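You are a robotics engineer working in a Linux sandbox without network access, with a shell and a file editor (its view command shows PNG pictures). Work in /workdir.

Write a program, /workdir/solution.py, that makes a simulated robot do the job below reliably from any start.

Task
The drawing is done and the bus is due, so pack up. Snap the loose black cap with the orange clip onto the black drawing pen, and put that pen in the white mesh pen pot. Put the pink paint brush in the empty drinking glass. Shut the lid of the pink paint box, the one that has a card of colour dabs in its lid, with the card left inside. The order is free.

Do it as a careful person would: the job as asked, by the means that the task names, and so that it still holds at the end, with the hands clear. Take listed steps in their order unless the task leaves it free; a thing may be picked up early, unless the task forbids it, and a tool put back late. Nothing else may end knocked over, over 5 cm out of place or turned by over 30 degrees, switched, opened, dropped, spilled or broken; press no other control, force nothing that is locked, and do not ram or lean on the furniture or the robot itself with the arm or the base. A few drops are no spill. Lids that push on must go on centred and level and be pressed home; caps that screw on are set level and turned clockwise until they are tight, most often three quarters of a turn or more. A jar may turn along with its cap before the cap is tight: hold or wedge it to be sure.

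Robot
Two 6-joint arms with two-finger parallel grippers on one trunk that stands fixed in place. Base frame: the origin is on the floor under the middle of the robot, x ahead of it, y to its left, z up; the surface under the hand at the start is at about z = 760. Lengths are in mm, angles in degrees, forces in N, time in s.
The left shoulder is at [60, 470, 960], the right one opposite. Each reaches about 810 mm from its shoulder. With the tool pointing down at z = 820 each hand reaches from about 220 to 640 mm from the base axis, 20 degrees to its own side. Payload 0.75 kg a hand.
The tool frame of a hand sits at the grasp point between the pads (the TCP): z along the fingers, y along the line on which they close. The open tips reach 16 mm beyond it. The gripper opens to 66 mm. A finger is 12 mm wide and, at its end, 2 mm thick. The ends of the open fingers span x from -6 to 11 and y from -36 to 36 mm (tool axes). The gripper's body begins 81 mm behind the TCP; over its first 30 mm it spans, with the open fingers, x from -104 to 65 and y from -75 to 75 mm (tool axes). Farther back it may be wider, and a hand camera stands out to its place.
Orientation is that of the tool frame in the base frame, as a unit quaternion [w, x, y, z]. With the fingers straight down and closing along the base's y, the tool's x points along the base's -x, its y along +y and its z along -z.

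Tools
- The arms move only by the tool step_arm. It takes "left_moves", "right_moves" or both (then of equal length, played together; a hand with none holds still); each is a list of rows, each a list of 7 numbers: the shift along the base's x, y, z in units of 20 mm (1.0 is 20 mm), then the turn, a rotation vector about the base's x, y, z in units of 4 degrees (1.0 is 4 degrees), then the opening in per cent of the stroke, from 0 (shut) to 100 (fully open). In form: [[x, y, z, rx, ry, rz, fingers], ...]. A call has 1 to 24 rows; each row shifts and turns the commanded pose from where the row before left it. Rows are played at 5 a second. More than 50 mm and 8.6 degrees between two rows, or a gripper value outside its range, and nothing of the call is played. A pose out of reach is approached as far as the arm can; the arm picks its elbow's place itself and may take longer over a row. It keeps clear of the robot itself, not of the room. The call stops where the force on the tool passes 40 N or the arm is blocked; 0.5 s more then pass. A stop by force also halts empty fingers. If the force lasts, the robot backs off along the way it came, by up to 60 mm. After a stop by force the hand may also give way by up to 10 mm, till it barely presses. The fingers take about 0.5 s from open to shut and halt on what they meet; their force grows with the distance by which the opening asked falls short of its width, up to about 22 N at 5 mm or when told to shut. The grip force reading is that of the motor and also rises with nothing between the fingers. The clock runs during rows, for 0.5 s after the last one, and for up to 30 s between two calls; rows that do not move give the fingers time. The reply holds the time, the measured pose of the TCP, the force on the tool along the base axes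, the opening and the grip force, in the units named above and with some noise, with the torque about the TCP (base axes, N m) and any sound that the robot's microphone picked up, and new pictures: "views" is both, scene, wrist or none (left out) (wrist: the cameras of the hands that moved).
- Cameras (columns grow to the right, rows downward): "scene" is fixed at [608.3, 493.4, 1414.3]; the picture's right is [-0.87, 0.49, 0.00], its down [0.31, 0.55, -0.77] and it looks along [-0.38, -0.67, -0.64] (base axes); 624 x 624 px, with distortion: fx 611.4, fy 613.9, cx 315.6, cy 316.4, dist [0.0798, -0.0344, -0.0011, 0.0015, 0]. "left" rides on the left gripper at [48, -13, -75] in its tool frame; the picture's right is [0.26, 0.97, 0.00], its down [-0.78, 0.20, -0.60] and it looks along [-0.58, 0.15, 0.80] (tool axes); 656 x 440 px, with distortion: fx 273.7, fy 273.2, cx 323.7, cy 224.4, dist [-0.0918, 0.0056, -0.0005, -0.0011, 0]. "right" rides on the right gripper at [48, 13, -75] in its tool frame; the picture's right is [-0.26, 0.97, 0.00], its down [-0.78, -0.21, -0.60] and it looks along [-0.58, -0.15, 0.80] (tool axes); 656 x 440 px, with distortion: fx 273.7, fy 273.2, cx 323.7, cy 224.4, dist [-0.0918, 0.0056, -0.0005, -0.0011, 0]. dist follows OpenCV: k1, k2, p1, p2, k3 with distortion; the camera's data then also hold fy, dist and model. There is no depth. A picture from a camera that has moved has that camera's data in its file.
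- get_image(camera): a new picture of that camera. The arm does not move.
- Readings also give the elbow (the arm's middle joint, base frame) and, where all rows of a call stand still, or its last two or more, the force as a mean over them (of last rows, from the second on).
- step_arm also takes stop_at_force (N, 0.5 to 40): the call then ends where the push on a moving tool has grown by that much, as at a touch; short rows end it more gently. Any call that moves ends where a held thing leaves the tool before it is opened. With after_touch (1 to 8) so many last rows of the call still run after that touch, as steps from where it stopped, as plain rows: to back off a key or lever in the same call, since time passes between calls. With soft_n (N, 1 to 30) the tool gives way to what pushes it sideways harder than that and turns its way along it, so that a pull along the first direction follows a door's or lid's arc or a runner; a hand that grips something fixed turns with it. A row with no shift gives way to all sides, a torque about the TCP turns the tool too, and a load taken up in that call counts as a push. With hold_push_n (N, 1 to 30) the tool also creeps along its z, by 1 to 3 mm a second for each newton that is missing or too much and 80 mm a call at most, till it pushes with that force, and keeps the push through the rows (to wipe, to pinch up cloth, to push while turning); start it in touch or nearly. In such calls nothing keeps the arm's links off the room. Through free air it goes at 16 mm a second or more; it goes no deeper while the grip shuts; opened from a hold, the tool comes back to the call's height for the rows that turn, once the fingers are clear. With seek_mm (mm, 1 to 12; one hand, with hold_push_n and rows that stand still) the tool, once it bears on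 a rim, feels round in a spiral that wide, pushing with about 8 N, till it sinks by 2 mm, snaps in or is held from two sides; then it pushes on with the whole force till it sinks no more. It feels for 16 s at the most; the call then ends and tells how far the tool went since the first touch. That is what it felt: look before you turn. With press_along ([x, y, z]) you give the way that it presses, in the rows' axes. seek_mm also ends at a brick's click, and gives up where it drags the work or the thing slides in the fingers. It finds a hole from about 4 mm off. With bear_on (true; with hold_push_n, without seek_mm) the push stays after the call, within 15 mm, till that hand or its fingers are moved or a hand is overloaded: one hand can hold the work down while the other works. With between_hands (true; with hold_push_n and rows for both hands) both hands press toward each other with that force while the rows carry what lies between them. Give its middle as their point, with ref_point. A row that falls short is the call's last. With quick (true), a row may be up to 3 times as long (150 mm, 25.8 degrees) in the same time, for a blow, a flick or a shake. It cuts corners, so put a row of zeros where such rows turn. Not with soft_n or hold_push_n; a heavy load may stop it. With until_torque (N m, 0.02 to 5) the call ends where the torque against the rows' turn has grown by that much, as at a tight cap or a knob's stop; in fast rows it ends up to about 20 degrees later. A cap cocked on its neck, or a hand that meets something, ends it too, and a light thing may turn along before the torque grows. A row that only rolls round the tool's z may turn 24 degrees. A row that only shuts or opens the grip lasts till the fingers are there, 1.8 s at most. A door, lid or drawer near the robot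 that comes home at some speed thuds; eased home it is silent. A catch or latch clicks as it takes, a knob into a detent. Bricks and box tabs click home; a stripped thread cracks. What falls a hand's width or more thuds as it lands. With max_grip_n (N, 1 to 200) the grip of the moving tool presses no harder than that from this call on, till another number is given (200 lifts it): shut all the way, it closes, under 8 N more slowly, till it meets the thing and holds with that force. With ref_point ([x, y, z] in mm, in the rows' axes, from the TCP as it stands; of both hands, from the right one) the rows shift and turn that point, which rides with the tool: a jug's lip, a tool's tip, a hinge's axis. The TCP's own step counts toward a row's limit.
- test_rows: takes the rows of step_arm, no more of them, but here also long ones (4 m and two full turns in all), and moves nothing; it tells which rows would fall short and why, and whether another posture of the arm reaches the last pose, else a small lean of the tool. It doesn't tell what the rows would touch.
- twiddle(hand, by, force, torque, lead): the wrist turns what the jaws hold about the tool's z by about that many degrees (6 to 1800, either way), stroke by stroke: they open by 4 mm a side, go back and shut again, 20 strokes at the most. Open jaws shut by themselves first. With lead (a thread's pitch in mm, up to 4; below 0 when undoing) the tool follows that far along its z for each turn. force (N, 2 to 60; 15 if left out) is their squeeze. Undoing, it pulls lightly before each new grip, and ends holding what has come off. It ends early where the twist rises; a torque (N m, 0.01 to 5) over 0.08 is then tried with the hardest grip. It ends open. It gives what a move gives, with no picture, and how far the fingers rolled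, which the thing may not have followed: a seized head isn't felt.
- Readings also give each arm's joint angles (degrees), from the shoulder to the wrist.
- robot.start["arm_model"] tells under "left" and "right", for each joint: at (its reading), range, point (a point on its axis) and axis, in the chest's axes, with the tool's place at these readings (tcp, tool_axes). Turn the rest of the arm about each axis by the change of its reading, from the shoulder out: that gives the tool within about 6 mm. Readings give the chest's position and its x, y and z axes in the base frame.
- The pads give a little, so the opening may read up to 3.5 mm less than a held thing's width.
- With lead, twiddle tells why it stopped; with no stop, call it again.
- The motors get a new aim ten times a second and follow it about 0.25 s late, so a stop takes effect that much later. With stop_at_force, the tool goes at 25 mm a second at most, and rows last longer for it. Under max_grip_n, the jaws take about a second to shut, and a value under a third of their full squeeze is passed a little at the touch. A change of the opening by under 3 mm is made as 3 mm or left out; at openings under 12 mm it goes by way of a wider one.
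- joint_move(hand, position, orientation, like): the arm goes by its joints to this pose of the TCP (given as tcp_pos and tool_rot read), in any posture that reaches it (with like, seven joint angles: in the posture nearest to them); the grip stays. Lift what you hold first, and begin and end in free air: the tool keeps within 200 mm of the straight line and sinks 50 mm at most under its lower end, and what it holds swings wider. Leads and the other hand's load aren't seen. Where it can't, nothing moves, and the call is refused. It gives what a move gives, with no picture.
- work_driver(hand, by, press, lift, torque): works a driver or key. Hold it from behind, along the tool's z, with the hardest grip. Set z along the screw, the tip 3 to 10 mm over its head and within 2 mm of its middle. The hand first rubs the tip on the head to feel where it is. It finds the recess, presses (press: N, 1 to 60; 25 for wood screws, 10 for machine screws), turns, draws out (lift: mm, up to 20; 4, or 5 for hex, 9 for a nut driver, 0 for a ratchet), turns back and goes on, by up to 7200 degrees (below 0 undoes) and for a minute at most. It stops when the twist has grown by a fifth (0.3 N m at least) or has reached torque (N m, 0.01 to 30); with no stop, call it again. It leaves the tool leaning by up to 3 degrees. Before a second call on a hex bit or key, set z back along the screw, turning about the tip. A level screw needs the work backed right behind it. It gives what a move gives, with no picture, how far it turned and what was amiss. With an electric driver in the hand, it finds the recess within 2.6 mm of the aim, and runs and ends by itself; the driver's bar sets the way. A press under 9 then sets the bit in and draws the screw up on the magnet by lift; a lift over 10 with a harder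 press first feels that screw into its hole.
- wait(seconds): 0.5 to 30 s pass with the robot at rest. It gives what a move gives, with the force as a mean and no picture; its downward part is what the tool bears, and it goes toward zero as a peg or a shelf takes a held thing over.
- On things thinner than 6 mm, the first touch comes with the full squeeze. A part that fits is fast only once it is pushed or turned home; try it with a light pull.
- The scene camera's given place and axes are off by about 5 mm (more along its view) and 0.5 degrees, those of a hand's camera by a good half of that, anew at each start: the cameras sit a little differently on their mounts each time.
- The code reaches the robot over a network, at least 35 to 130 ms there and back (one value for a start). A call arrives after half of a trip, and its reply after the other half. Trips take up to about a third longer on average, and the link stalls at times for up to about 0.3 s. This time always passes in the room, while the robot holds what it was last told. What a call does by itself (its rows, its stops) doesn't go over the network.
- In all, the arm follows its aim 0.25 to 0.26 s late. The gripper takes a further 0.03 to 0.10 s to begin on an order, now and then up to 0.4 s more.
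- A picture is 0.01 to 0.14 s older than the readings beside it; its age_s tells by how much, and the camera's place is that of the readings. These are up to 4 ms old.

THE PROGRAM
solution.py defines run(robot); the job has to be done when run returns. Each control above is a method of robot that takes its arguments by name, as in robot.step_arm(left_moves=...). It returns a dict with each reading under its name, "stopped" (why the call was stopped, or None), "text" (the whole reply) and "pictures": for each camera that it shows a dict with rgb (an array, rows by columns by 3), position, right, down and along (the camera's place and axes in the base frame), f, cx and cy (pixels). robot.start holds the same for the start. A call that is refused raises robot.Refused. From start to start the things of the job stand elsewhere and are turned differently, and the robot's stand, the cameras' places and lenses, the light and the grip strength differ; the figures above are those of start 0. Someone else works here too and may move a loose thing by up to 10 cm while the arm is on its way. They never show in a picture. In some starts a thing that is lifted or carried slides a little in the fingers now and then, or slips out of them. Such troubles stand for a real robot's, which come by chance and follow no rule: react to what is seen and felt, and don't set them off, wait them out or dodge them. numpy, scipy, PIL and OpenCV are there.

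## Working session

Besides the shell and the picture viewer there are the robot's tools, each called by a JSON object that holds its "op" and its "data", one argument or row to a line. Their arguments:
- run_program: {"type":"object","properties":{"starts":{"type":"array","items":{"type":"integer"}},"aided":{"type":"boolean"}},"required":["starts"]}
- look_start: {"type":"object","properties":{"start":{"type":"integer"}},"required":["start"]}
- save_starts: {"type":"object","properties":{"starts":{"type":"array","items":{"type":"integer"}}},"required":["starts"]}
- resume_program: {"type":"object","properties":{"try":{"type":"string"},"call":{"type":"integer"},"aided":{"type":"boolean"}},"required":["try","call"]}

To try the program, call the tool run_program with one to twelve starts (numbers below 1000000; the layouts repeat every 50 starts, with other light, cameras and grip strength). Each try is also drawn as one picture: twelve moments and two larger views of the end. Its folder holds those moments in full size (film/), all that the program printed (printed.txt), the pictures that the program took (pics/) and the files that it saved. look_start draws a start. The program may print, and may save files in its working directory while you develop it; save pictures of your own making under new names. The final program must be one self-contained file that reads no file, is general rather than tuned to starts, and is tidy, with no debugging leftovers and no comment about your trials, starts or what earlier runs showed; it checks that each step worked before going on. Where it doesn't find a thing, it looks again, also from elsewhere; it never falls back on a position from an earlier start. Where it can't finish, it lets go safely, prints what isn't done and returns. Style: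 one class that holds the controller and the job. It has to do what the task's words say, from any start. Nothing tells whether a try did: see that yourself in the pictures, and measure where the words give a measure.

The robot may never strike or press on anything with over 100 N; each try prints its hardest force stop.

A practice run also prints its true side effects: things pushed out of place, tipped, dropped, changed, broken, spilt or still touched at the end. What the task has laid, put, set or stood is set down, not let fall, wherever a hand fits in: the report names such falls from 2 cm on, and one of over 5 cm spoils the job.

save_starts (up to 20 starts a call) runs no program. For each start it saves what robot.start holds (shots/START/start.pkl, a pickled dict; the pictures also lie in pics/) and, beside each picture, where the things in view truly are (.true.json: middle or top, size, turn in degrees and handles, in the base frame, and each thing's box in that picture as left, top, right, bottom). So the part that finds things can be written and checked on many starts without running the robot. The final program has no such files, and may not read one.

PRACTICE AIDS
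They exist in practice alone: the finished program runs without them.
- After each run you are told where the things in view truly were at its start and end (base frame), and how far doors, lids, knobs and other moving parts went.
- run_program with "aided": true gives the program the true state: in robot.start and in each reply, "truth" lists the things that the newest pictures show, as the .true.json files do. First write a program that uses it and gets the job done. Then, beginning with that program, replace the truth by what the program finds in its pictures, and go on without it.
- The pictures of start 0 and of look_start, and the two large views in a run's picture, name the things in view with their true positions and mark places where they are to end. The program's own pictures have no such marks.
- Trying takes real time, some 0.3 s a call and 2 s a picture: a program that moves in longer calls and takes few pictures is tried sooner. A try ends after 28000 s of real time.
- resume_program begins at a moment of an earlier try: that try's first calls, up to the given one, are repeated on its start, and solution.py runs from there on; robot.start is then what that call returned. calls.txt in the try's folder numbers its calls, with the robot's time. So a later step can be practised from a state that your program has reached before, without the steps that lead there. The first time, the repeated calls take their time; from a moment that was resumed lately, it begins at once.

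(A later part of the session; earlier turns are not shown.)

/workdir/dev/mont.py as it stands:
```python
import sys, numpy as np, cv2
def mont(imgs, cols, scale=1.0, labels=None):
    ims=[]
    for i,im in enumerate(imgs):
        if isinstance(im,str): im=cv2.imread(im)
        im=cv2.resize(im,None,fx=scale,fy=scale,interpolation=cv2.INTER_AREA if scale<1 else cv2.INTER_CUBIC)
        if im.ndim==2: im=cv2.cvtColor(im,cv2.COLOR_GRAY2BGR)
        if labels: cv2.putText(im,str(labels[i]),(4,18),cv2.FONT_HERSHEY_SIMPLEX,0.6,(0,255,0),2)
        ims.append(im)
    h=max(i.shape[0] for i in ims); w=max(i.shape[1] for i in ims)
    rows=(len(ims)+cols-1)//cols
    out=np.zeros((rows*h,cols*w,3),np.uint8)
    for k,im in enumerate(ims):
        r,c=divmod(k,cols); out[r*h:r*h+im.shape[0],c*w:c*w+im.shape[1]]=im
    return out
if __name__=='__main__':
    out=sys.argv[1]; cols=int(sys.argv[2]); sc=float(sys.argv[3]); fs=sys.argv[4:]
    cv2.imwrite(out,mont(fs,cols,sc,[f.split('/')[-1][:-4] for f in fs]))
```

```bash
cd /workdir/dev/parts; cat 40_box.py 50_find.py
```

```text
    # ------------------------------------------- the paint box and calibration

    def pan_template(self, yaw, step):
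        """The tray of pans from above, as level_grid would show it, and its mask."""
        reach = 84.0
        local = self.level_grid([-reach] * 2, [reach + step / 2] * 2, 0.0, step / 2)[..., :2]
        local = local @ turn(Z, yaw)[:2, :2] + PANS.mean(0)[:2]
        offset = np.abs(local[:, :, None] - PANS[:, :2]) - [8.5, 7.5]
        nearest = offset.max(-1).argmin(-1)
        outside = offset.max(-1).min(-1)
        image = np.where((outside < 0)[..., None], PAN_COLOURS[nearest], 225)
        return blur(image, 1.2)[::2, ::2], (outside < 6)[::2, ::2].astype(np.float32)

    def pan_candidates(self, view, low, high, yaws):
        """Poses at which a view shows a tray of paint pans, the best first."""
        step = 3.0
        grid = self.level_grid(low, high, TABLE + PANS[0, 2], step / 2)
        image = blur(self.sample(view, view.rgb, grid), 1.2)[::2, ::2]
        grid = grid[::2, ::2]
        image -= blur(image.mean(2), 5)[..., None]
        found = []
        for yaw in yaws:
            template, mask = self.pan_template(yaw, step)
            template -= (blur(template.mean(2) * mask, 5) / (blur(mask, 5) + 1e-6))[..., None]
            template = (template - template[mask > 0].mean(0)) * mask[..., None]
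            energy = cv2.matchTemplate((image ** 2).sum(2), mask, cv2.TM_CCORR) + 300 * mask.sum()
            score = cv2.matchTemplate(image, template, cv2.TM_CCORR) / np.sqrt(energy * (template ** 2).sum())
            for _ in range(2):
                row, column = np.unravel_index(score.argmax(), score.shape)
                middle = grid[row + len(mask) // 2, column + len(mask) // 2]
                found.append(Record(score=score[row, column], yaw=yaw, lid=0.0,
                                    place=middle - turn(Z, yaw) @ PANS.mean(0)))
                score[max(row - 25, 0):row + 25, max(column - 25, 0):column + 25] = -1
        best = []
        for box in sorted(found, key=lambda box: -box.score):
            if box.score > 0.3 and all(np.linalg.norm(box.place - kept.place) > 100 for kept in best):
                best.append(box)
        return best

    def pan_pixels(self, view, box):
        """Which pans a view shows and where, from a rough pose of the box in it."""
        darkest = blur(view.rgb.min(2), 0.6)
        tray = cv2.morphologyEx(darkest, cv2.MORPH_CLOSE, np.ones((41, 41), np.uint8))
        _, _, stats, centres = cv2.connectedComponentsWithStats(
            (darkest < 0.6 * tray).astype(np.uint8), connectivity=4)
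        pans = box.place + PANS @ turn(Z, box.yaw).T
        camera = view.place, view.axes
        for tolerance in (0.45, 0.3, 0.15, 0.08):
            pixels = self.project(view, pans, camera)
            spans = np.stack([self.project(view, pans + turn(Z, box.yaw) @ side, camera) - pixels
                              for side in (17 * X, 15 * Y)], axis=-1)
            area = np.abs(np.linalg.det(spans)) + 1e-6
            apart = np.linalg.norm(pixels[:, None] - centres, axis=2)
            apart[np.abs(np.log(stats[:, 4] / area[:, None])) > 0.4] = np.inf
            good = apart.min(1) < tolerance * np.sqrt(area)
            if good.sum() < 12:
                return None
            seen = centres[apart.argmin(1)[good]]

            def moved(change):
                twist = rotation(change[3:])
                return box.place + twist @ (view.place - box.place) + change[:3], twist @ view.axes

            change = least_squares(lambda change: (self.project(view, pans[good], moved(change)) - seen).ravel(),
                                   np.zeros(6), loss="soft_l1").x
            camera = moved(change)
        return Record(view=view, pans=PANS[good], pixels=seen, camera=camera)

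    def sight_pans(self, view):
        """The pans as a view shows them, near where the box was last seen."""
        box = self.box
        yaws = box.yaw + np.arange(-9, 10, 3)
        for rough in self.pan_candidates(view, box.place - 150, box.place + 150, yaws)[:1]:
            return self.pan_pixels(view, rough)
        return None

    def lid_opening(self, view, box, camera=None):
        """The angle at which a view shows the card of dabs in a box's lid, and how clearly."""
        paint = blur(view.rgb.max(2) - view.rgb.min(2) + (255 - view.rgb.min(2)) / 2, 0.7)
        seen = Record(**{**vars(view), **dict(zip(("place", "axes"), camera or ()))})
        best = 0.0, 0.0
        for angle in np.arange(40, 186, 1.5):
            hinge, axes = self.lid_frame(box, angle)
            dabs, between = (self.sample(seen, paint, hinge + (DABS + shift) @ axes.T)
                             for shift in ([0, 0, 0], [10, 8.5, 0]))
            if (seen.place - hinge) @ axes[:, 2] < 0:
                best = max(best, (np.median((dabs - between) * (between > 0)), angle))
        return best[::-1]

    def find_box(self):
        """Looks from above for a tray of pans with a card of dabs in its lid."""
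        for ahead, side, tilt in itertools.product((250, 300), (170, -170, 330, -330), (8, 25)):
            hand = HANDS[side < 0]
            self.park(self.other(hand))
            self.travel(hand, self.inverse(hand, np.array([ahead, side, 1070.0]), turn(Y, -tilt) @ frame(-Z, -X)))
            view = self.look(hand)
            for box in self.pan_candidates(view, [200, side - 400], [800, side + 400], np.arange(-180, 180, 6))[:3]:
                sighting = self.pan_pixels(view, box)
                if sighting:
                    box.lid, contrast = self.lid_opening(view, box, sighting.camera)
                    if contrast > 25:
                        self.box = box
                        return self.mark_lane()
        raise Trouble("the paint box with the card of dabs was not found")

    def mark_lane(self):
        """The stretch of table beside the box to which the arms keep when they are low."""
        x, y, _ = self.box.place
        self.lane = Record(front=x - 60, left=y + 210, right=y - 640)

    def fit_calibration(self, sightings):
        """Fits the arms' errors and the box's pose to the pans seen; gives each sighting's miss."""
        spread = np.r_[np.tile([2, 0.7, 0.7, 3, 3, 3, 2, 2, 7, 0.3, 0.3, 0.3, 0.5, 0.5], 2), 100, 100, 20]
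        place, yaw = self.box.place, self.box.yaw

        def misses(values):
            for arm, own in zip(self.arm.values(), values[:28].reshape(2, 14)):
                arm.offset, arm.mount, arm.stand = own[:6], own[6:12], rotation([*own[12:], 0])
            self.box.place, self.box.yaw = place + [*values[28:30], 0], yaw + values[30]
            return [self.project(each.view, self.box.place + each.pans @ turn(Z, self.box.yaw).T,
                                 self.hand_camera(each.view.camera, each.view.q)) - each.pixels
                    for each in sightings]

        def residuals(values):
            # A shift of the whole grid in a picture is mostly play in the joints.
            parts = [np.r_[(miss - miss.mean(0)).ravel() / 0.25, miss.mean(0) / 0.4] for miss in misses(values)]
            return np.r_[np.concatenate(parts), values / spread]

        values = least_squares(residuals, np.zeros(31), x_scale=spread).x
        return np.array([np.sqrt((miss ** 2).sum(1).mean()) for miss in misses(values)])

    def calibrate(self):
        """Finds where the hands and their cameras truly are, with the pans as the target."""
        sightings = []
        for hand in HANDS:
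            self.park(self.other(hand))
            axes = turn(Z, self.box.yaw)
            views = self.look_at(hand, self.box.place + axes @ PANS.mean(0), (190, 320), 9,
                                 lambda sight: sight[2] < -0.6 and sight @ axes[:, 0] > -0.15)
            sightings += filter(None, map(self.sight_pans, views))
        while min(sum(each.view.camera == hand for each in sightings) for hand in HANDS) >= 6:
            errors = self.fit_calibration(sightings)
            if errors.max() < 2:
                for each in sightings:
                    each.view.place, each.view.axes = self.hand_camera(each.view.camera, each.view.q)
                self.box.lid = max((self.lid_opening(each.view, self.box) for each in sightings),
                                   key=lambda found: found[1])[0]
                self.mark_lane()
                return sightings, errors
            sightings.pop(errors.argmax())
        raise Trouble("too few good views of the paint pans")

    def survey(self):
        """Pictures that cover the table where the hands may work."""
        views = []
        for hand in HANDS[::-1]:
            self.make_way(self.other(hand), self.box.place - 200 * Y)
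            for y in np.arange(self.lane.right + 130, self.lane.left - 150, 140):
                for x in self.lane.front + np.array([30, 190]):
                    if (y > 50) == (hand == "left"):
                        views += self.look_at(hand, np.array([x, y, TABLE]), (250, 300), 1,
                                              lambda sight: sight[2] < -0.85)
        return views

    # ------------------------------------------------------ finding the things

    def from_above(self, views, low, high, height, step):
        """A level grid, and for each view its feature maps on that grid and their weights."""
        grid = self.level_grid(low, high, height, step)
        layers = []
        for view in views:
            maps = self.sample(view, view.maps, grid)
            seen = cv2.erode(maps[..., SEEN], np.ones((3, 3))) > 0.99
            layers.append((maps, seen * np.minimum(1, (200 / np.linalg.norm(grid - view.place, axis=2)) ** 2)))
        return grid, layers

    def work_area(self):
        return [self.lane.front - 100, self.lane.right], [self.lane.front + 350, self.lane.left]

    def locate_vessel(self, name, views, low, high):
        """Where views show a circle of edges at the height of a vessel's rim most clearly."""
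        kind, step = VESSELS[name], 1.5
        grid, layers = self.from_above(views, np.subtract(low[:2], 45), np.add(high[:2], 45),
                                       TABLE + kind.rim_height, step)
        edges, black, weights = 0, 0, 0
        for maps, weight in layers:
            along_x, along_y = np.gradient(maps[..., TONE], step)
            slope = along_x + 1j * along_y
            edges += weight * slope ** 2 / (abs(slope) ** 2 + 0.015 ** 2)
            black += weight * maps[..., BLACK]
            weights += weight
        offset = step * (np.arange(-32, 33)[:, None] + 1j * np.arange(-32, 33))
        band = np.exp(-((abs(offset) - kind.rim) / kind.band) ** 2)
        band /= band.sum()
        radial = band * np.exp(2j * np.angle(offset))

        def round_rim(image, kernel):
            return cv2.filter2D(image.astype(np.float32), -1, kernel, borderType=cv2.BORDER_CONSTANT)

        total = round_rim(weights, band) + 0.25
        score = (round_rim(edges.real, radial.real) + round_rim(edges.imag, radial.imag)) / total
        score -= blur(score, 8)
        white = round_rim(weights - black, band) / total
        score *= white > 0.6 if name == "pot" else 1
        if name == "glass" and "pot" in self.vessels:
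            score *= np.linalg.norm(grid[..., :2] - self.vessels["pot"].place[:2], axis=2) > 60
        best = np.unravel_index(score.argmax(), score.shape)
        return Record(place=np.r_[grid[best][:2], TABLE], radius=kind.radius, height=kind.height, score=score[best])

    def rod_evidence(self, name, views, ends, axes):
        """How well the views bear out each pose of a slim thing: by its outline and by its mark.

        Each of the two comes as a sum and as the most that the sum could be.
        """
        kind = RODS[name]
        stations, radii = kind.profile
        along = np.linspace(stations[0], stations[-1], 3 * int(min(kind.length / 7, 14))).reshape(-1, 3)
        radius = np.interp(along, stations, radii)[..., None]
        axis = axes[:, None, None, :, 2]
        spine = ends[:, None, None] + along[..., None] * axis
        colour, first, last, stand_off = kind.mark
        marks = (ends[:, None] + np.linspace(first, last, 12)[:, None] * axes[:, None, :, 2]
                 + stand_off * axes[:, None, :, 0])
        sums = np.zeros((4, len(ends)))
        for view in views:
            sight = spine[:, len(along) // 2, None, :1] - view.place
            distance = np.linalg.norm(sight, axis=-1, keepdims=True)
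            sight /= distance
            across = np.cross(axis, sight)
            across /= np.linalg.norm(across, axis=-1, keepdims=True) + 1e-9
            upward = np.cross(sight, across)
            gap = np.maximum(1.2, 1.2 * distance / view.focal[0])
            pairs = [[spine + side * (radius + way * gap) * across for side in (-1, 1)] for way in (-1, 1)]
            bulge = kind.radius * abs((sight * axis).sum(-1, keepdims=True))
            for points, way in zip(pairs, (-1, 1)):
                points += [ends[:, None, None] + end * kind.length * axis
                           + (2 * end - 1) * (bulge + way * gap) * upward
                           + np.array([[-0.4], [0], [0.4]]) * radii[-end] * across for end in kind.ends]
            inner, outer = (self.sample(view, view.maps, np.concatenate(points, axis=1)) for points in pairs)
            weight = np.minimum(1, 200 / distance.ravel()) ** 2
            seen = np.minimum(inner, outer)[..., SEEN].min(-1) > 0.99
            seen = seen * np.r_[np.ones(2 * len(along)), np.full(len(kind.ends), 2)] * weight[:, None]
            contrast = abs((outer - inner)[..., TONE].mean(-1))
            black = 1
            if "pen" in name:
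                barrel = self.sample(view, view.maps, spine[:, along[:, 1] > last + 8, 1])
                black = 1 - 2 * ((1 - barrel[..., BLACK]) * barrel[..., SEEN]).mean(1)
            mark = self.sample(view, view.maps, marks)
            facing = np.clip(1.5 - stand_off / 3 * (sight[:, 0, 0] * axes[:, :, 0]).sum(1), 0, 1) * weight
            sums += [black * (seen * contrast / (contrast + 0.25)).sum(1), seen.sum(1),
                     facing * (mark[..., colour] * mark[..., SEEN]).mean(1), facing * mark[..., SEEN].mean(1)]
        return sums

    def rod_scores(self, name, views, ends, axes, expected=False):
        """One score for each pose. Where the thing is expected, its mark may well be hidden."""
        outline, outline_most, mark, mark_most = self.rod_evidence(name, views, ends, axes)
        return (outline / (outline_most + 3) - 0.12) * (0.25 + np.sqrt((mark + 0.1 * expected) / (mark_most + 0.15)))

    def fit_rod(self, name, views, poses, start, spread, expected=False):
        """Narrows down the values from which poses() makes a slim thing's end and axes."""
        middle, spread = np.array(start, float), np.array(spread, float)
        for _ in range(9):
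            values = middle + spread * self.random.normal(size=(150, len(middle)))
            values[0] = middle
            best = values[np.argsort(-self.rod_scores(name, views, *poses(values), expected))[:15]]
            middle, spread = best.mean(0), 0.35 * spread + 0.8 * best.std(0)
        ends, axes = poses(middle[None])
        score = self.rod_scores(name, views, ends, axes, expected)[0]
        return Record(name=name, end=ends[0], axes=axes[0], score=score)

    def locate_rod(self, name, views, low, high):
        """Poses at which views show a slim thing on the table, lying or (the cap) standing, the best first."""
        kind = RODS[name]
        colour, first, last, stand_off = kind.mark
        anchor = np.array([stand_off, 0, (first + last) / 2])
        found = []
        for standing in (True, False) if name == "cap" else (False,):
            def poses(values):
                """From x and y of the mark's middle, the heading, and the roll about the thing's axis."""
                tilt = np.full(len(values), 0 if standing else 90)
                axes = Rotation.from_euler("ZYZ", np.c_[values[:, 2], tilt, values[:, 3]], degrees=True).as_matrix()
                ends = np.c_[values[:, :2] - (axes @ anchor)[:, :2],
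                             np.full(len(values), TABLE + (0 if standing else kind.radius))]
                return ends, axes

            rolls = (100, 180, 260) if stand_off and not standing else (0,)
            seeds = self.mark_spots(views, colour, low, high, TABLE + (anchor[2] if standing else kind.radius))
            tries = np.array([[*seed, yaw, roll] for seed in seeds for yaw in range(0, 360, 3) for roll in rolls])
            scores = self.rod_scores(name, views, *poses(tries)).reshape(len(seeds), -1)
            for best in np.argsort(-scores.max(1))[:4]:
                start = tries.reshape(len(seeds), -1, 4)[best, scores[best].argmax()]
                if not stand_off:  # the spot may lie anywhere along the thing
                    slid = np.array([start + [*slide * heading(start[2])[:2], way, 0]
                                     for slide in range(-130, 131, 2) for way in (0, 180)])
                    start = slid[self.rod_scores(name, views, *poses(slid)).argmax()]
                spread = [2, 2, 20, 0] if standing else [2, 2, 200 / kind.length, 25 * (stand_off > 0)]
                found.append(self.fit_rod(name, views, poses, start, spread))
        return sorted(found, key=lambda rod: -rod.score)

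    def mark_spots(self, views, colour, low, high, height):
        """The places at this height where the views agree best on a small spot of a colour."""
        grid, layers = self.from_above(views, low, high, height, 1.5)
        total = sum(weight for _, weight in layers) + 0.3
        spots = blur(sum(weight * maps[..., colour] for maps, weight in layers) / total, 1.2)
        spots -= 1.5 * blur(spots, 8)
        local = (grid - self.box.place) @ turn(Z, self.box.yaw)
        spots[(abs(local[..., :2]) < BOX_HALF).all(-1)] = -1
        seeds = []
        for _ in range(24):
            row, column = np.unravel_index(spots.argmax(), spots.shape)
            seeds.append(grid[row, column, :2])
            spots[max(row - 12, 0):row + 13, max(column - 12, 0):column + 13] = -1
        return seeds

    def close_views(self, point, facing=np.zeros(3)):
        """Pictures of a point from near by and not from behind, by an empty hand if one gets there."""
        views = []
        for hand in sorted(HANDS, key=lambda hand: np.linalg.norm(point - self.arm[hand].shoulder)
                           + 400 * bool(self.arm[hand].load)):
            if len(views) < 2:
                self.make_way(self.other(hand), point)
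                views += self.look_at(hand, point, (140, 230), 3, lambda sight: sight[2] < -0.6 and sight @ facing < 0.1)
        return views

    def find_vessel(self, name):
        """Looks closely at where a vessel was last seen and, if it is gone, all over the table."""
        guess = self.vessels.get(name)
        for _ in range(5):
            if not guess:
                self.vessels.pop(name, None)
                guess = self.locate_vessel(name, self.survey(), *self.work_area())
            views = self.close_views(guess.place + guess.height * Z)
            found = self.locate_vessel(name, views, guess.place - 120, guess.place + 120) if views else None
            if not found or found.score < 0.25:
                guess = None
                continue
            moved = np.linalg.norm(found.place - guess.place) > 20
            self.vessels[name] = guess = found
            if not moved:
                return found
        raise Trouble("the %s was not found" % name)

    def find_rod(self, name):
        """Looks closely at where a slim thing was last seen and, if it is gone, all over the table."""
        kind = RODS[name]
        guesses = [self.rods[name]] if name in self.rods else []
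        surveys = 0
        for _ in range(10):
            if not guesses:
                if surveys == 2:
                    break
                surveys += 1
                guesses = self.locate_rod(name, self.survey(), *self.work_area())[:3]
            guess = guesses.pop(0)
            place = self.middle(guess)
            views = self.close_views(place, guess.axes[:, 0] * (kind.mark[3] > 0 and guess.axes[2, 2] > 0.7))
            if views:
                found = self.locate_rod(name, views, place - 170, place + 170)[0]
                if found.score > kind.sure and np.linalg.norm(self.middle(found) - place) < 30:
                    self.rods[name] = found
                    return found
                if found.score > max(0.6 * kind.sure, guess.score * (np.linalg.norm(found.end - guess.end) < 10)):
                    guesses.insert(0, found)
        self.rods.pop(name, None)
        raise Trouble("the %s was not found" % name)

    def still_there(self, rod, view):
        """Whether a view shows a slim thing on the table where it was found."""
        def poses(values):
            return rod.end + np.c_[values, np.zeros(len(values))], np.tile(rod.axes, (len(values), 1, 1))

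        seen = self.fit_rod(rod.name, [view], poses, [0, 0], [1, 1], True)
        return seen.score > 0.5 * RODS[rod.name].sure and np.linalg.norm(seen.end - rod.end) < 4

    def inspect(self, hand):
        """Has the other hand's camera measure how a load lies between the pads."""
        load, (tcp, axes) = self.arm[hand].load, self.pose(hand)
        kind = RODS[load.name]
        axis = load.axes[:, 2]
        along = (PAD - load.end) @ axis
        across = np.cross(Y, axis)

        def poses(values):
            """From the slide along the load, its shift across and its swivel between the pads."""
            swivel = Rotation.from_rotvec(values[:, 2:] * Y, degrees=True).as_matrix()
            pivot = load.end + along * axis + values[:, 1:2] * across
            ends = pivot - (along + values[:, :1]) * (swivel @ axis)
            return tcp + ends @ axes.T, axes @ swivel @ load.axes

        target = tcp + axes @ (load.end + axis * (kind.length - 5 if load.name == "capped pen" else 5)) \
            if load.name != "brush" else tcp + axes @ (load.end + 50 * axis)
        views = []
        for _ in range(3):
            views += self.look_at(self.other(hand), target, (130, 210), 2, shown=hand,
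                                  accept=lambda sight: sight[2] < -0.25 and abs(sight @ axes[:, 1]) > 0.65)
            if views:
                tries = self.random.normal(size=(2000, 3)) * [4, 2, 8] * self.random.choice([0.4, 1, 3], (2000, 1))
                scores = self.rod_scores(load.name, views, *poses(tries), True) - 0.002 * abs(tries / [2, 1, 4]).sum(1)
                seen = self.fit_rod(load.name, views, poses, tries[scores.argmax()], [2, 0.7, 1.5], True)
                if seen.score > 0.5 * kind.sure:
                    self.arm[hand].load = self.as_load(seen, tcp, axes)
                    return seen
        return None
```

```bash
cd /workdir/dev/parts; cat 60_hand.py 70_job.py; cd ..; cat trial.py exp.py show.py sub.py build.sh
```

```text
    # ------------------------------------------------------- taking and giving

    @staticmethod
    def grasp_load(name, along, slant):
        """A slim thing in tool axes, held at the best place of the pads."""
        axes = turn(Y, -slant)
        return Record(name=name, end=PAD - along * axes[:, 2], axes=axes)

    @staticmethod
    def lowest_tip(tcp, axes, opening):
        corners = np.array([[PAD[0] + x, y * (opening / 2 + 1), TIP] for x in (-6, 6) for y in (-1, 1)])
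        return (tcp + corners @ axes.T)[:, 2].min()

    def plan_pick(self, hand, rod, grasp):
        """How a hand can take a slim thing off the table; None if it cannot."""
        axis = rod.axes[:, 2]
        standing = axis[2] > 0.7
        square = rod.axes[:, 1] if standing else np.cross(Z, axis)

        def rate(along, slant, roll, side, flip):
            load = self.grasp_load(rod.name, along, slant * grasp.sides[int(side)])
            tcp, axes = self.carrying(load, rod.end, axis, turn(axis, roll + 180 * int(flip)) @ square)
            if axes[2, 2] > -0.5:
                return None
            upward = Z - axes[:, 1] * axes[2, 1]
            tcp += upward / upward[2] * max(0, TABLE - self.lowest_tip(tcp, axes, 2 * RODS[rod.name].radius))
            plan = self.ease(hand, [(tcp - RETREAT * axes[:, 2], axes), (tcp, axes)], PICK_OPENING, [rod.name])
            if plan:
                plan.score -= abs(roll) / 2 + abs(slant - np.mean(grasp.slant)) / 6
            return plan

        return self.best_of(rate, [grasp.along[0], grasp.slant[0], -18, 0, 0],
                            [grasp.along[1], grasp.slant[1], 18, len(grasp.sides) - 1e-6, 2 - 1e-6], 900)

    def pick(self, rod, plan):
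        hand, (above, (tcp, axes)) = plan.hand, plan.poses
        self.grip(hand, PICK_OPENING)
        self.travel(hand, plan.postures[0], 1.5)
        if not self.still_there(rod, self.look(hand)):
            raise Trouble("the %s is no longer where it was" % rod.name)
        if rod.axes[2, 2] > 0.7:
            self.glide(hand, tcp, axes, step=5, tolerance=1)
        else:
            self.glide(hand, tcp - 2.5 * Z, axes, step=5)
        width = self.grip(hand, 0)
        self.relax(hand)
        taken = 2.5 < width < 2 * RODS[rod.name].radius + 2.5
        if taken:
            self.arm[hand].load = self.as_load(rod, *self.pose(hand))
            self.homes[rod.name] = self.rods.pop(rod.name)
        else:
            self.grip(hand, PICK_OPENING)
        self.glide(hand, *above)
        if not taken:
            raise Trouble("the %s hand missed the %s" % (hand, rod.name))

    def let_go(self, hand, opening=PICK_OPENING):
        """Opens the fingers and draws them back along themselves."""
        self.arm[hand].load = None
        self.relax(hand)
        self.grip(hand, opening)
        tcp, axes = self.pose(hand)
        self.glide(hand, tcp - RETREAT * axes[:, 2], step=6)

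    def plan_meeting(self, holder, loads, upright):
        """Postures in which both hands have hold of one slim thing, low over the table.

        To cap the pen, the thing is upright and the other hand comes down along
        it; else the other hand comes along its own fingers, open.
        """
        mover = self.other(holder)
        opening = None if upright else PICK_OPENING
        saved = self.arm[mover].load

        def rate(x, y, z, yaw, tilt, spin, twist):
            axis = turn(Z, yaw) @ turn(Y, tilt)[:, 2]
            end = np.array([x, y, z]) - axis * RODS[loads[holder].name].length / 2
            closing = turn(axis, spin) @ frame(axis, heading(yaw + 90))[:, 0]
            pose = self.carrying(loads[holder], end, axis, closing)
            if upright:
                twist = np.sign(twist) * 90 + (abs(twist) - 90) / 6
            tcp, axes = self.carrying(loads[mover], end, axis, turn(axis, twist) @ closing)
            back = -axis * (CAP_DEPTH + 25) if upright else -axes[:, 2] * RETREAT
            run = [(tcp + back, axes), (tcp, axes), (tcp - 0.3 * back, axes)]
            if min(self.joint_margin(holder, self.inverse(holder, *pose)),
                   self.joint_margin(mover, self.inverse(mover, tcp, axes))) < 6:
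                return None
            first = self.ease(holder, [pose, (pose[0] - RETREAT * pose[1][:, 2], pose[1])], None, ["arm"], 15)
            second = first and self.ease(mover, run, opening, ["arm"], 15)
            if not second:
                return None
            own = self.spheres(holder, first.postures[0], PICK_OPENING, loaded=False)
            gap = min(self.sphere_gap(own, self.spheres(mover, q, PICK_OPENING, loaded=False))
                      for q in second.postures[:2])
            if gap < 2:
                return None
            over_box = min(max(y - self.box.place[1] + 140, 0), 100)
            score = (first.score + second.score + min(gap, 15) - (z - TABLE) / 12 - over_box / 15
                     - upright * (180 - tilt) / 4 - max(self.lane.front + 50 - x, 0) / 5)
            return Record(score=score, holder=first, mover=second, rate=rate)

        return self.best_of(rate, [self.lane.front, -120, TABLE + 70, -180, 155 if upright else 50, -180, -180],
                            [self.lane.front + 110, 150, TABLE + 260, 180, 180 if upright else 130, 180, 180], 6000)

    def hand_over(self, giver):
        """Passes a load to the other hand, which takes it as GRASPS tells."""
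        taker, name = self.other(giver), self.arm[giver].load.name
        grasp = GRASPS[name]

        def loads(side):
            return {giver: self.arm[giver].load,
                    taker: self.grasp_load(name, np.mean(grasp.along), side * np.mean(grasp.slant))}

        plans = [(self.plan_meeting(giver, loads(side), False), side) for side in grasp.sides]
        plan, side = max(plans, key=lambda pair: pair[0].score if pair[0] else -np.inf)
        if not plan:
            raise Trouble("the hands cannot meet to pass the %s on" % name)
        self.park(taker)
        self.travel(giver, plan.holder.postures[0])
        self.inspect(giver)
        rod = self.held(giver)
        tcp, axes = self.carrying(loads(side)[taker], rod.end, rod.axes[:, 2], plan.mover.poses[1][1][:, 1])
        self.grip(taker, PICK_OPENING)
        self.travel(taker, self.inverse(taker, tcp - RETREAT * axes[:, 2], axes), 1.5)
        self.glide(taker, tcp, axes, step=5, tolerance=1)
        self.relax(taker)
        if self.grip(taker, 0) < 2.5:
            self.let_go(taker)
            raise Trouble("the %s hand missed the %s" % (taker, name))
        self.arm[taker].load = self.as_load(rod, *self.pose(taker))
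        self.let_go(giver)

    def holder_of(self, name):
        return next((hand for hand, arm in self.arm.items() if arm.load and arm.load.name == name), None)

    def fetch(self, name, hands):
        """Gets a slim thing into one of these hands, through the other hand if need be; tells which."""
        if not self.holder_of(name):
            rod = self.find_rod(name)
            free = [hand for hand in HANDS if not self.arm[hand].load]
            ways = [(hand, GRASPS) for hand in hands if hand in free]
            if len(free) == 2 and name in PASSING_GRASPS:
                ways += [(hand, PASSING_GRASPS) for hand in HANDS if self.other(hand) in hands]
            for hand, grasps in ways:
                self.make_way(self.other(hand), self.middle(rod))
                plan = self.plan_pick(hand, rod, grasps[name])
                if plan:
                    break
            else:
                raise Trouble("no free hand reaches the %s" % name)
            self.pick(rod, plan)
            self.arm[hand].passing = grasps is PASSING_GRASPS
        hand = self.holder_of(name)
        if self.arm[hand].passing:
            self.hand_over(hand)
            self.arm[hand].passing = False
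        return self.holder_of(name)

    # --------------------------------------------------------------- the job

    def take_stock(self):
        """Calibrates the arms and finds everything."""
        self.find_box()
        self.calibrate()
        views = self.survey()
        for name in VESSELS:
            vessel = self.locate_vessel(name, views, *self.work_area())
            if vessel.score > 0.22:
                self.vessels[name] = vessel
            else:
                self.find_vessel(name)
        for name in ("pen", "cap", "brush"):
            self.rods[name] = self.locate_rod(name, views, *self.work_area())[0]

    def shut_lid(self):
        """Swings the lid over with shut fingers and presses it home."""
        def poses(tilt, lean, along, angles):
            axes = turn(Z, self.box.yaw) @ turn(X, tilt) @ turn(Y, lean) @ frame(-Z, -X)
            lids = [self.lid_frame(self.box, angle) for angle in angles]
            return [(hinge + lid @ [12 - LID_LENGTH, along, LID_THICK + 1] - axes @ [PAD[0], 0, TIP], axes)
                    for hinge, lid in lids]

        def rate(hand, tilt, lean, along):
            run = poses(tilt, lean, along, [self.box.lid + 18, 90, 45, 0])
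            plan = self.ease(hand, [(run[0][0] + 40 * Z, run[0][1]), *run], 0, ["box", "arm"])
            if plan:
                plan.score -= abs(tilt) / 10 + abs(lean) / 5 + abs(along) / 4
            return plan

        hand = min(HANDS, key=lambda hand: np.linalg.norm(self.box.place - self.arm[hand].shoulder))
        self.find_box_again(hand)
        plan = self.best_of(lambda *values: rate(hand, *values), [-45, -10, -25], [45, 5, 25], 200)
        if not plan:
            raise Trouble("the lid is out of reach")
        self.grip(hand, 0)
        self.travel(hand, plan.postures[0])
        self.heard = ""
        arc = poses(*plan.values, np.linspace(self.box.lid + 18, 0, 50))
        self.glide(hand, *arc[0])
        swung = self.follow(hand, [self.inverse(hand, *pose) for pose in arc[1:]])
        for force in range(4, 36, 4):
            if not swung or "click" in self.heard or not self.press(hand, -force * Z):
                break
        tcp, _ = self.pose(hand)
        self.relax(hand)
        self.glide(hand, tcp + 50 * Z)
        if "click" not in self.heard:
            raise Trouble("the lid did not click shut")
        self.box.lid = 0.0

    def find_box_again(self, hand):
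        """Sees where the open box is now, and how far its lid is open."""
        self.make_way(self.other(hand), self.box.place)
        axes = turn(Z, self.box.yaw)
        views = self.look_at(hand, self.box.place, (230, 300), 2,
                             lambda sight: sight[2] < -0.6 and sight @ axes[:, 0] > 0.15)
        for sighting in filter(None, map(self.sight_pans, views)):
            seen = self.unproject(sighting.view, sighting.pixels, TABLE + PANS[0, 2])
            a, b = (points[:, 0] + 1j * points[:, 1] for points in (sighting.pans, seen))
            self.box.yaw = np.angle(np.vdot(a - a.mean(), b - b.mean()), deg=True)
            self.box.place = seen.mean(0) - turn(Z, self.box.yaw) @ sighting.pans.mean(0)

    def cap_pen(self):
        """Holds the pen nib up in one hand and pushes the cap on with the other."""
        pen_hand = self.fetch("pen", ["right"])
        cap_hand = self.fetch("cap", ["left"])
        pen, cap = self.arm[pen_hand], self.arm[cap_hand]

        def joined():
            """Each hand's load as the capped pen that it is to be part of."""
            length = RODS["cap"].length
            return {pen_hand: Record(name="capped pen", axes=pen.load.axes,
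                                     end=pen.load.end - (length - CAP_DEPTH) * pen.load.axes[:, 2]),
                    cap_hand: Record(name="capped pen", axes=cap.load.axes * [1, -1, -1],
                                     end=cap.load.end + length * cap.load.axes[:, 2])}

        def depth():
            rod = self.held(pen_hand)
            return (self.held(cap_hand).end - rod.end) @ rod.axes[:, 2]

        def cap_pose(deep):
            rod = self.held(pen_hand)
            return self.carrying(cap.load, rod.end + deep * rod.axes[:, 2], -rod.axes[:, 2], closing)

        loads = joined()
        plan = self.plan_meeting(pen_hand, loads, True)
        if not plan:
            raise Trouble("the hands cannot meet to cap the pen")
        self.make_way(pen_hand, plan.mover.poses[0][0])
        self.travel(cap_hand, plan.mover.postures[0])
        self.inspect(cap_hand)
        self.travel(pen_hand, plan.holder.postures[0])
        self.inspect(pen_hand)
        closing = plan.mover.poses[1][1][:, 1]
        self.travel(cap_hand, self.inverse(cap_hand, *cap_pose(-25)))
        self.glide(cap_hand, *cap_pose(-7), step=4)
        self.settle(cap_hand, self.inverse(cap_hand, *cap_pose(-7)), 0.7, cap.load.end)
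        self.glide(cap_hand, *cap_pose(5), step=3)
        self.heard = ""
        for force in (12, 20, 30):
            feel = {"seek_mm": 4} if depth() < 14 else {}
            self.command(cap_hand, [cap.aim] * (2 if feel else 10), hold_push_n=force,
                         press_along=self.held(pen_hand).axes[:, 2].tolist(), **feel)
            if "snap" in self.heard or not 14 < depth() < CAP_DEPTH + 5:
                break
        for hand in HANDS:
            self.relax(hand)
        if "snap" not in self.heard:
            self.glide(cap_hand, *cap_pose(-30), step=4)
            raise Trouble("the cap did not snap on")
        loads = joined()
        loads[pen_hand].axes = self.as_load(Record(**{**vars(loads[cap_hand]), "axes": self.pose(cap_hand)[1] @ loads[cap_hand].axes}), *self.pose(pen_hand)).axes
        loads[pen_hand].axes = frame(pen.load.axes[:, 2], loads[pen_hand].axes[:, 0])
        pen.load, cap.load = loads[pen_hand], loads[cap_hand]
        self.homes["capped pen"] = self.homes["pen"]
        plans = [self.plan_stow(hand, "pot") for hand in HANDS]
        keeper = max(filter(None, plans), key=lambda plan: plan.score, default=Record(hand=cap_hand)).hand
        self.let_go(self.other(keeper))

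    def plan_stow(self, hand, name):
        """How a hand can stand its load in a vessel, leaning towards the rim; None if it cannot."""
        load, vessel, kind = self.arm[hand].load, self.vessels[name], VESSELS[name]
        rod = RODS[load.name]
        first_down = (PAD - load.end) @ load.axes[:, 2] > rod.length / 2
        depth = kind.height - kind.floor

        def rate(yaw, lean, spin):
            up = turn(Z, yaw) @ turn(Y, lean)[:, 2]
            span = depth * np.tan(np.radians(lean))
            spare = kind.foot + kind.rim - kind.band - 2 * rod.radius - span
            foot = vessel.place + (kind.floor + 2) * Z - heading(yaw) * (kind.foot - rod.radius - spare / 2)
            closing = turn(up, spin) @ heading(yaw + 90)
            tcp, axes = (self.carrying(load, foot, up, closing) if first_down
                         else self.carrying(load, foot + rod.length * up, -up, closing))
            entry = tcp + vessel.place + (kind.height + 25) * Z - foot
            plan = self.ease(hand, [(entry, axes), (tcp, axes), (tcp - RETREAT * axes[:, 2], axes)],
                             PICK_OPENING, [name, "arm"], 8)
            if not plan:
                return None
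            spheres = self.spheres(hand, plan.postures[1], PICK_OPENING, loaded=False)
            outside = np.linalg.norm(spheres[:, :2] - vessel.place[:2], axis=1) - kind.rim
            wall = np.hypot(outside, np.maximum(spheres[:, 2] - TABLE - kind.height, 0))
            gap = (wall - kind.band - spheres[:, 3]).min()
            plan.score += min(gap, 12) - abs(lean - 17) / 2
            return plan if gap > 3 and axes[2, 2] < -0.15 else None

        return self.best_of(rate, [-180, 6, -180], [180, 22, 180], 1200)

    def stow(self, name, vessel_name):
        """Stands a slim thing in a vessel."""
        hand = self.fetch(name, ["right", "left"])
        watcher = self.other(hand)
        self.find_vessel(vessel_name)
        plan = self.plan_stow(hand, vessel_name)
        if not plan:
            raise Trouble("the %s hand does not reach the %s" % (hand, vessel_name))
        self.park(watcher)
        self.travel(hand, plan.postures[0])
        self.inspect(hand)
        plan = self.plan_stow(hand, vessel_name)
        self.park(watcher)
        self.travel(hand, plan.postures[0], 1.5)
        self.glide(hand, *plan.poses[1], step=5, tolerance=1.5)
        self.let_go(hand)
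        vessel = self.vessels[vessel_name]
        vessel.radius, vessel.height = vessel.radius + RODS[name].length / 8, RODS[name].length + 5

"""Logging subclass for aided trials: compares what the program finds with the truth."""
from exp import *
import core
KEY={'pen':'drawing pen','cap':'pen cap','brush':'round paint','capped pen':'drawing pen','pot':'pen pot','glass':'drinking'}
def pack(v):
    d=dict(vars(v)); d['rgb']=cv2.imencode('.png',v.rgb.astype(np.uint8))[1]; d['mask']=cv2.imencode('.png',v.maps[...,SEEN].astype(np.uint8))[1]; del d['maps']; return d
def unpack(d):
    v=Record(**d); v.rgb=cv2.imdecode(d['rgb'],1).astype(np.float32); v.maps=PackUp.features(v.rgb,cv2.imdecode(d['mask'],0).astype(np.float32)); return v
class Trial(getattr(core,'PackUp')):
    gauge=None; recent=None; count=0
    def tr(s,name):
        t=[t for n,t in s.robot.truth.items() if KEY.get(name,name) in n]; return t[0] if t else None
    def w(s,p): return s.gauge[0]+turn(Z,s.gauge[1])@(np.array(p,float)-s.gauge[2])
    def err(s,rod):
        t=s.tr(rod.name)
        if not t or not s.gauge: return ''
        m=rod.end+rod.axes[:,2]*73 if rod.name=='capped pen' else s.middle(rod)
        tilt=angle_between(rod.axes[:,2],Z); tilt=min(tilt,180-tilt)
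        return 'err %s tilt %.0f/%s'%(np.round(m-s.w(t['centre']),1),90-tilt if rod.name=='brush' else tilt,t['tilt'])
    def say(s,*a): log('%d t%.0f'%(s.robot.n,s.state['t']),*a)
    def keep(s,tag,**k):
        s.count+=1; t={n:(s.w(s.tr(n)['centre']) if s.gauge else None,s.tr(n)['yaw'],s.tr(n)['tilt']) for n in KEY if s.tr(n)}
        pickle.dump(dict(views=[pack(v) for v in s.recent or []],truth=t,box=s.box,lane=s.lane,vessels=s.vessels,**k),open('v%02d_%s.pkl'%(s.count,tag.replace(' ','')),'wb')); s.recent=[]
    def look(s,*a,**k):
        v=super().look(*a,**k); s.recent=(s.recent or [])+[v]; return v
    def calibrate(s):
        r=super().calibrate(); lid=s.tr('box lid')
        if lid: s.gauge=(s.box.place.copy(),s.box.yaw,np.array(lid['pivot'])-[60,80,22])
        s.say('box',s.box.place,round(s.box.yaw,1),s.box.lid); s.recent=[]; return r
    def take_stock(s):
        super().take_stock(); s.recent=[]; s.say('stock',*['%s %.2f'%(n,r.score) for n,r in {**s.vessels,**s.rods}.items()])
    def find_rod(s,name):
        try: r=super().find_rod(name)
        except Trouble: s.keep('lost_'+name); raise
        s.say('found',name,'%.2f'%r.score,s.err(r),len(s.recent),'views'); s.keep('find_'+name,rod=r); return r
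    def find_vessel(s,name):
        r=super().find_vessel(name); t=s.tr(name); s.say('found',name,'%.2f'%r.score,t and s.gauge and np.round((r.place-s.w(t['centre']))[:2],1),len(s.recent),'views'); s.keep('find_'+name); return r
    def fit_rod(s,*a,**k):
        s.fitted=super().fit_rod(*a,**k); return s.fitted
    def still_there(s,rod,view):
        r=super().still_there(rod,view); s.say('  hover',r,'%.2f'%s.fitted.score,np.round(s.fitted.end-rod.end,1)); s.keep('hover_'+rod.name,rod=rod); return r
    def load_text(s,h):
        l=s.arm[h].load; a=l.axes[:,2]; al=(PAD-l.end)@a
        return 'along %.1f off %.1f slant %.1f'%(al,(l.end-PAD)@np.cross(Y,a)*-np.sign(a[0]),-np.degrees(np.arctan2(a[0],a[2])))
    def pick(s,rod,plan):
        s.say('  pick',rod.name,plan.hand,np.round(plan.values,1),'score %.0f'%plan.score,np.round(plan.postures[-1])); super().pick(rod,plan)
        s.say('  picked',s.load_text(plan.hand),'width',s.state[plan.hand+'_grip_width'])
    def inspect(s,h):
        s.recent=[]; before=s.held(h); text=s.load_text(h); load=s.arm[h].load; r=super().inspect(h)
        s.say('  inspect',before.name,'%.2f'%s.fitted.score,bool(r),len(s.recent),'| was',text,s.err(before),'| now',s.load_text(h),s.err(s.held(h)))
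        s.keep('inspect_'+before.name,rod=s.held(h),before=before,pose=s.pose(h)); return r
    def plan_meeting(s,*a):
        t0=time.process_time(); p=super().plan_meeting(*a); s.say('  meeting',p and (round(p.score),np.round(p.values),np.round(p.holder.postures[0]),np.round(p.mover.postures[1])),'%.1fs'%(time.process_time()-t0)); return p
    def plan_stow(s,h,n):
        p=super().plan_stow(h,n); s.say('  plan_stow',h,p and (round(p.score),np.round(p.values),np.round(p.postures[1]))); return p
    def let_go(s,h,*a):
        l=s.arm[h].load
        if l: r=s.held(h); s.robot.get_image(camera='scene'); s.say('  let go',h,l.name,s.tr(l.name) and s.tr(l.name).get('foot_top_z'),s.err(r))
        super().let_go(h,*a)
        if l: s.robot.get_image(camera='scene'); t=s.tr(l.name); s.say('  after',t and (t['centre'],t['tilt'],t.get('foot_top_z')))
    def step(s,name,*a):
        for k in range(3):
            try:
                getattr(s,name)(*a); s.say('DONE',name,*a); s.recent=[]; save_state(s,name+''.join(a).replace(' ','')+'.state'); return True
            except Trouble as e: s.say('TROUBLE',name,e)
        return False
import sys, pickle, time, traceback; sys.path.insert(0,'/workdir/dev')
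from core import *
np.set_printoptions(precision=2,suppress=True,linewidth=160)
LOG=None
def log(*a):
    global LOG
    if LOG is None: LOG=open('out.txt','w')
    print(*a,file=LOG,flush=True)
class Spy:
    """wraps the robot: counts calls, logs sounds and stops"""
    def __init__(s,robot): s.r=robot; s.start=robot.start; s.Refused=robot.Refused; s.n=0; s.truth={}; s.note(robot.start)
    def note(s,d):
        for t in d.get('truth') or []: s.truth[t['name']]=t
    def __getattr__(s,name):
        f=getattr(s.r,name)
        def g(**k):
            d=f(**k); s.n+=1; s.note(d); s.last=d
            ex=[l for l in d['text'].split('\n') if not l.startswith(('t:','left_','right_','chest','right joints','left joints','stops so','truth','hardest press'))]
            if ex and name!='get_image': log('  [call',s.n,'t',d.get('t'),']',' | '.join(ex)[:300])
            return d
        return g
def T(job,key):
    return [t for n,t in job.robot.truth.items() if key in n][0]
def truth_world(job):
    lid=T(job,'box lid'); job.box=Record(place=np.array(lid['pivot'])-[60,80,22],yaw=0.,lid=lid['now'])
    for n,k,r,h in (('pot','pen pot',41,98),('glass','drinking glass',38,105)):
        job.things[n]=Record(place=np.r_[T(job,k)['centre'][:2],TABLE],radius=r,height=h)
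    job.lane=Record(front=job.box.place[0]-60,left=job.box.place[1]+210,right=job.box.place[1]-640)
    job.things['cap']=Record(place=job.box.place+[-10,-101,0],radius=7,height=37)
def dump(obj,name):
    def strip(o):
        if isinstance(o,Record):
            d=dict(vars(o))
            if 'rgb' in d: d['rgb']=d['rgb'].astype(np.uint8)
            return Record(**{k:strip(v) for k,v in d.items()})
        if isinstance(o,(list,tuple)): return [strip(x) for x in o]
        if isinstance(o,dict): return {k:strip(v) for k,v in o.items()}
        return o
    pickle.dump(strip(obj),open(name,'wb'))
def save_state(job,name):
    pickle.dump({k:v for k,v in vars(job).items() if k not in('robot','state')},open(name,'wb'))
    log('state saved at call',job.robot.n,'t',job.state['t'])
def load_state(cls,robot,name):
    job=cls.__new__(cls); vars(job).update(pickle.load(open(name,'rb'))); job.robot=Spy(robot); job.state=job.robot.wait(seconds=0.5)
    return job
"""show.py out.png scale file.pkl...: the kept views with the fitted rod and the mask's edge drawn in"""
from ov import *
from trial import unpack
def draw(job,v,rods,sc=1,gamma=0.7):
    im=bgr(v,gamma)
    if sc!=1: im=cv2.resize(im,None,fx=sc,fy=sc,interpolation=cv2.INTER_CUBIC)
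    m=cv2.resize(v.maps[...,SEEN].astype(np.uint8),None,fx=sc,fy=sc,interpolation=0)
    im[cv2.morphologyEx(m,cv2.MORPH_GRADIENT,np.ones((2,2)))>0]=(255,120,0)
    for rod,col in rods:
        k=RODS[rod.name]; st,r=k.profile; a=rod.axes[:,2]; ac=unit(np.cross(a,rod.end-v.place))
        for side in (-1,1): poly(job,v,im,[rod.end+s*a+side*(q+0.0)*ac for s,q in zip(st,r)],col,sc)
        poly(job,v,im,[rod.end-2*ac,rod.end+2*ac],col,sc)
    return im
if __name__=='__main__':
    job=offline(0); ims=[]
    for f in sys.argv[3:]:
        d=pickle.load(open(f,'rb'))
        for v in d['views'][-3:]:
            v=unpack(v); ims.append(draw(job,v,[(d[k],c) for k,c in (('rod',(0,255,0)),) if k in d]))
    cv2.imwrite(sys.argv[1],mont(ims,3 if len(ims)>4 else 2,float(sys.argv[2])))
def sub(p,a,b):
    p='/workdir/dev/parts/'+p; s=open(p).read(); assert s.count(a)==1,(p,s.count(a),a); open(p,'w').write(s.replace(a,b))
#!/bin/bash
cd /workdir/dev; cat parts/*.py > core.py; python3 -c "import core"
```

View /workdir/start0/pics/000_scene.png

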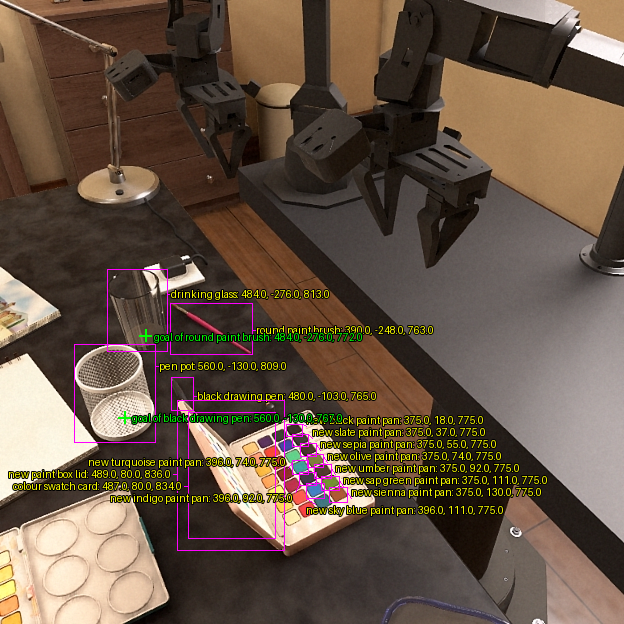

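```bash
cd /workdir/dev; cat ov.py truth.py data.py; cat ../runs/021_start0/out.txt; ls ../runs/021_start0 ../runs/019_start0; cat ../runs/019_start0/out.txt
```

```text
import sys; sys.path.insert(0,'/workdir/dev')
from exp import *
from mont import mont
def offline(start=0,cls=PackUp,arm=None):
    st=pickle.load(open(f'/workdir/shots/{start}/start.pkl','rb'))
    job=cls(Record(start=st))
    if arm: job.arm=arm
    return job
def bgr(v,gamma=1.0): return (255*(np.clip(v.rgb[...,::-1],0,255)/255.)**gamma).astype(np.uint8).copy()
def poly(job,v,im,pts,col=(0,255,0),sc=1,closed=False):
    px=job.project(v,np.array(pts,float)); 
    if (px<-5e3).any(): return
    cv2.polylines(im,[np.round(((px+.5)*sc-.5)*16).astype(np.int32)],closed,col,1,cv2.LINE_AA,4)
import json,glob,numpy as np
def truth(s):
    T={}
    for f in glob.glob(f'/workdir/shots/{s}/pics/*.true.json'):
        d=json.load(open(f))
        if isinstance(d,dict): d=d['things']
        for t in d: T[t['name']]=t
    return T
from ov import *
import glob
def load(s):
    d=glob.glob(f'/workdir/runs/01[78]_start{s}/views.pkl')[0]
    D=Record(**pickle.load(open(d,'rb')))
    for v in D.cal+D.views: v.rgb=v.rgb.astype(np.float32)
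    job=offline(s,arm=D.arm); job.box=D.box; job.lane=D.lane; D.job=job
    lid=[t for n,t in D.truth.items() if 'box lid' in n][0]; tb=np.array(lid['pivot'])-[60,80,22]
    D.tb=tb
    D.w=lambda p: D.box.place+turn(Z,D.box.yaw)@(np.array(p,float)-tb)
    D.T=lambda k:[t for n,t in D.truth.items() if k in n][0]
    return D
STARTS=[0,1,2,4,5,6,9,10,13,16,17,28]
def prep(job,v):
    """offline: masks of own fingers only"""
    job.pose=lambda h: job.forward(v.camera,v.q+job.arm[v.camera].offset) if h==v.camera else (np.array([0,0,5000.]),np.eye(3))
    job.spheres=lambda *a,**k: np.zeros((12,4))
    job.state=dict(job.state); job.state[v.camera+'_grip_width']=v.opening
    v.maps=job.features(v.rgb,job.free_sight(v)); del job.pose, job.spheres
def true_rod(D,name):
    k={'pen':'drawing pen','cap':'pen cap','brush':'round paint'}[name]; T_=D.T(k); c=D.w(T_['centre'])
    ax=Z if name=='cap' else heading(T_['yaw']+D.box.yaw+(90 if name=='pen' else 0))
    return c-ax*RODS[name].length/2,ax
13 t220 found pen 0.35 err [ 0.4 -0.7  0. ] tilt 90/90 3 views
13 t220   pick pen right [ 50.2  68.  -12.8   0.2   0.4] score 10 [ 37.  40.  90.  22.  28. -73.]
19 t231   hover True 0.52 [0.2 0.5 0. ]
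23 t237   picked along 53.5 off 7.5 slant 67.5 width 8.5
34 t262 found cap 0.43 err [0.3 3.  0.5] tilt 0/0 3 views
35 t266 TROUBLE cap_pen no free hand reaches the cap
48 t295 found cap 0.31 err [1.4 1.2 0.5] tilt 0/0 3 views
49 t297 TROUBLE cap_pen no free hand reaches the cap
60 t318 found cap 0.36 err [-0.3  1.2  0.5] tilt 0/0 3 views
61 t320 TROUBLE cap_pen no free hand reaches the cap
../runs/019_start0:
calls.txt
film
film.png
out.txt
pics
printed.txt
shut_lid.state
solution.py
take_stock.state
v01_find_pen.pkl
v02_hover_pen.pkl
v03_find_pen.pkl
v04_hover_pen.pkl
v05_find_pen.pkl
v06_hover_pen.pkl

../runs/021_start0:
calls.txt
film
film.png
out.txt
pics
printed.txt
solution.py
v01_find_pen.pkl
v02_hover_pen.pkl
v03_find_cap.pkl
v04_find_cap.pkl
v05_find_cap.pkl
62 t114 box [399.62  80.16 760.  ] -0.0 118.0
93 t159 stock pot 0.45 glass 0.38 pen 0.33 cap 0.39 brush 0.66
93 t159 DONE take_stock
state saved at call 93 t 158.7
  [call 102 t 188.4 ] heard: click
104 t191 DONE shut_lid
state saved at call 104 t 191.0
116 t218 found pen 0.37 err [ 0.4 -0.6  0. ] tilt 90/90 3 views
116 t218   pick pen right [ 50.   52.  -13.6   0.6   0.5] score 11 [  31.   40.   97.   69.   27. -122.]
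121 t229   hover False 0.11 [0.  1.2 0. ]
121 t229 TROUBLE cap_pen the pen is no longer where it was
134 t259 found pen 0.37 err [ 0.4 -0.5  0. ] tilt 90/90 3 views
134 t259   pick pen right [ 50.   52.  -13.5   0.8   0.6] score 11 [  31.   40.   97.   68.   27. -122.]
139 t271   hover False 0.11 [0.1 1.4 0. ]
139 t271 TROUBLE cap_pen the pen is no longer where it was
150 t293 found pen 0.35 err [ 0.6 -1.   0. ] tilt 90/90 3 views
150 t293   pick pen right [ 50.   52.  -13.3   0.7   0.8] score 11 [  31.   40.   97.   68.   28. -121.]
155 t304   hover False 0.10 [-0.1 -0.7  0. ]
155 t304 TROUBLE cap_pen the pen is no longer where it was
```

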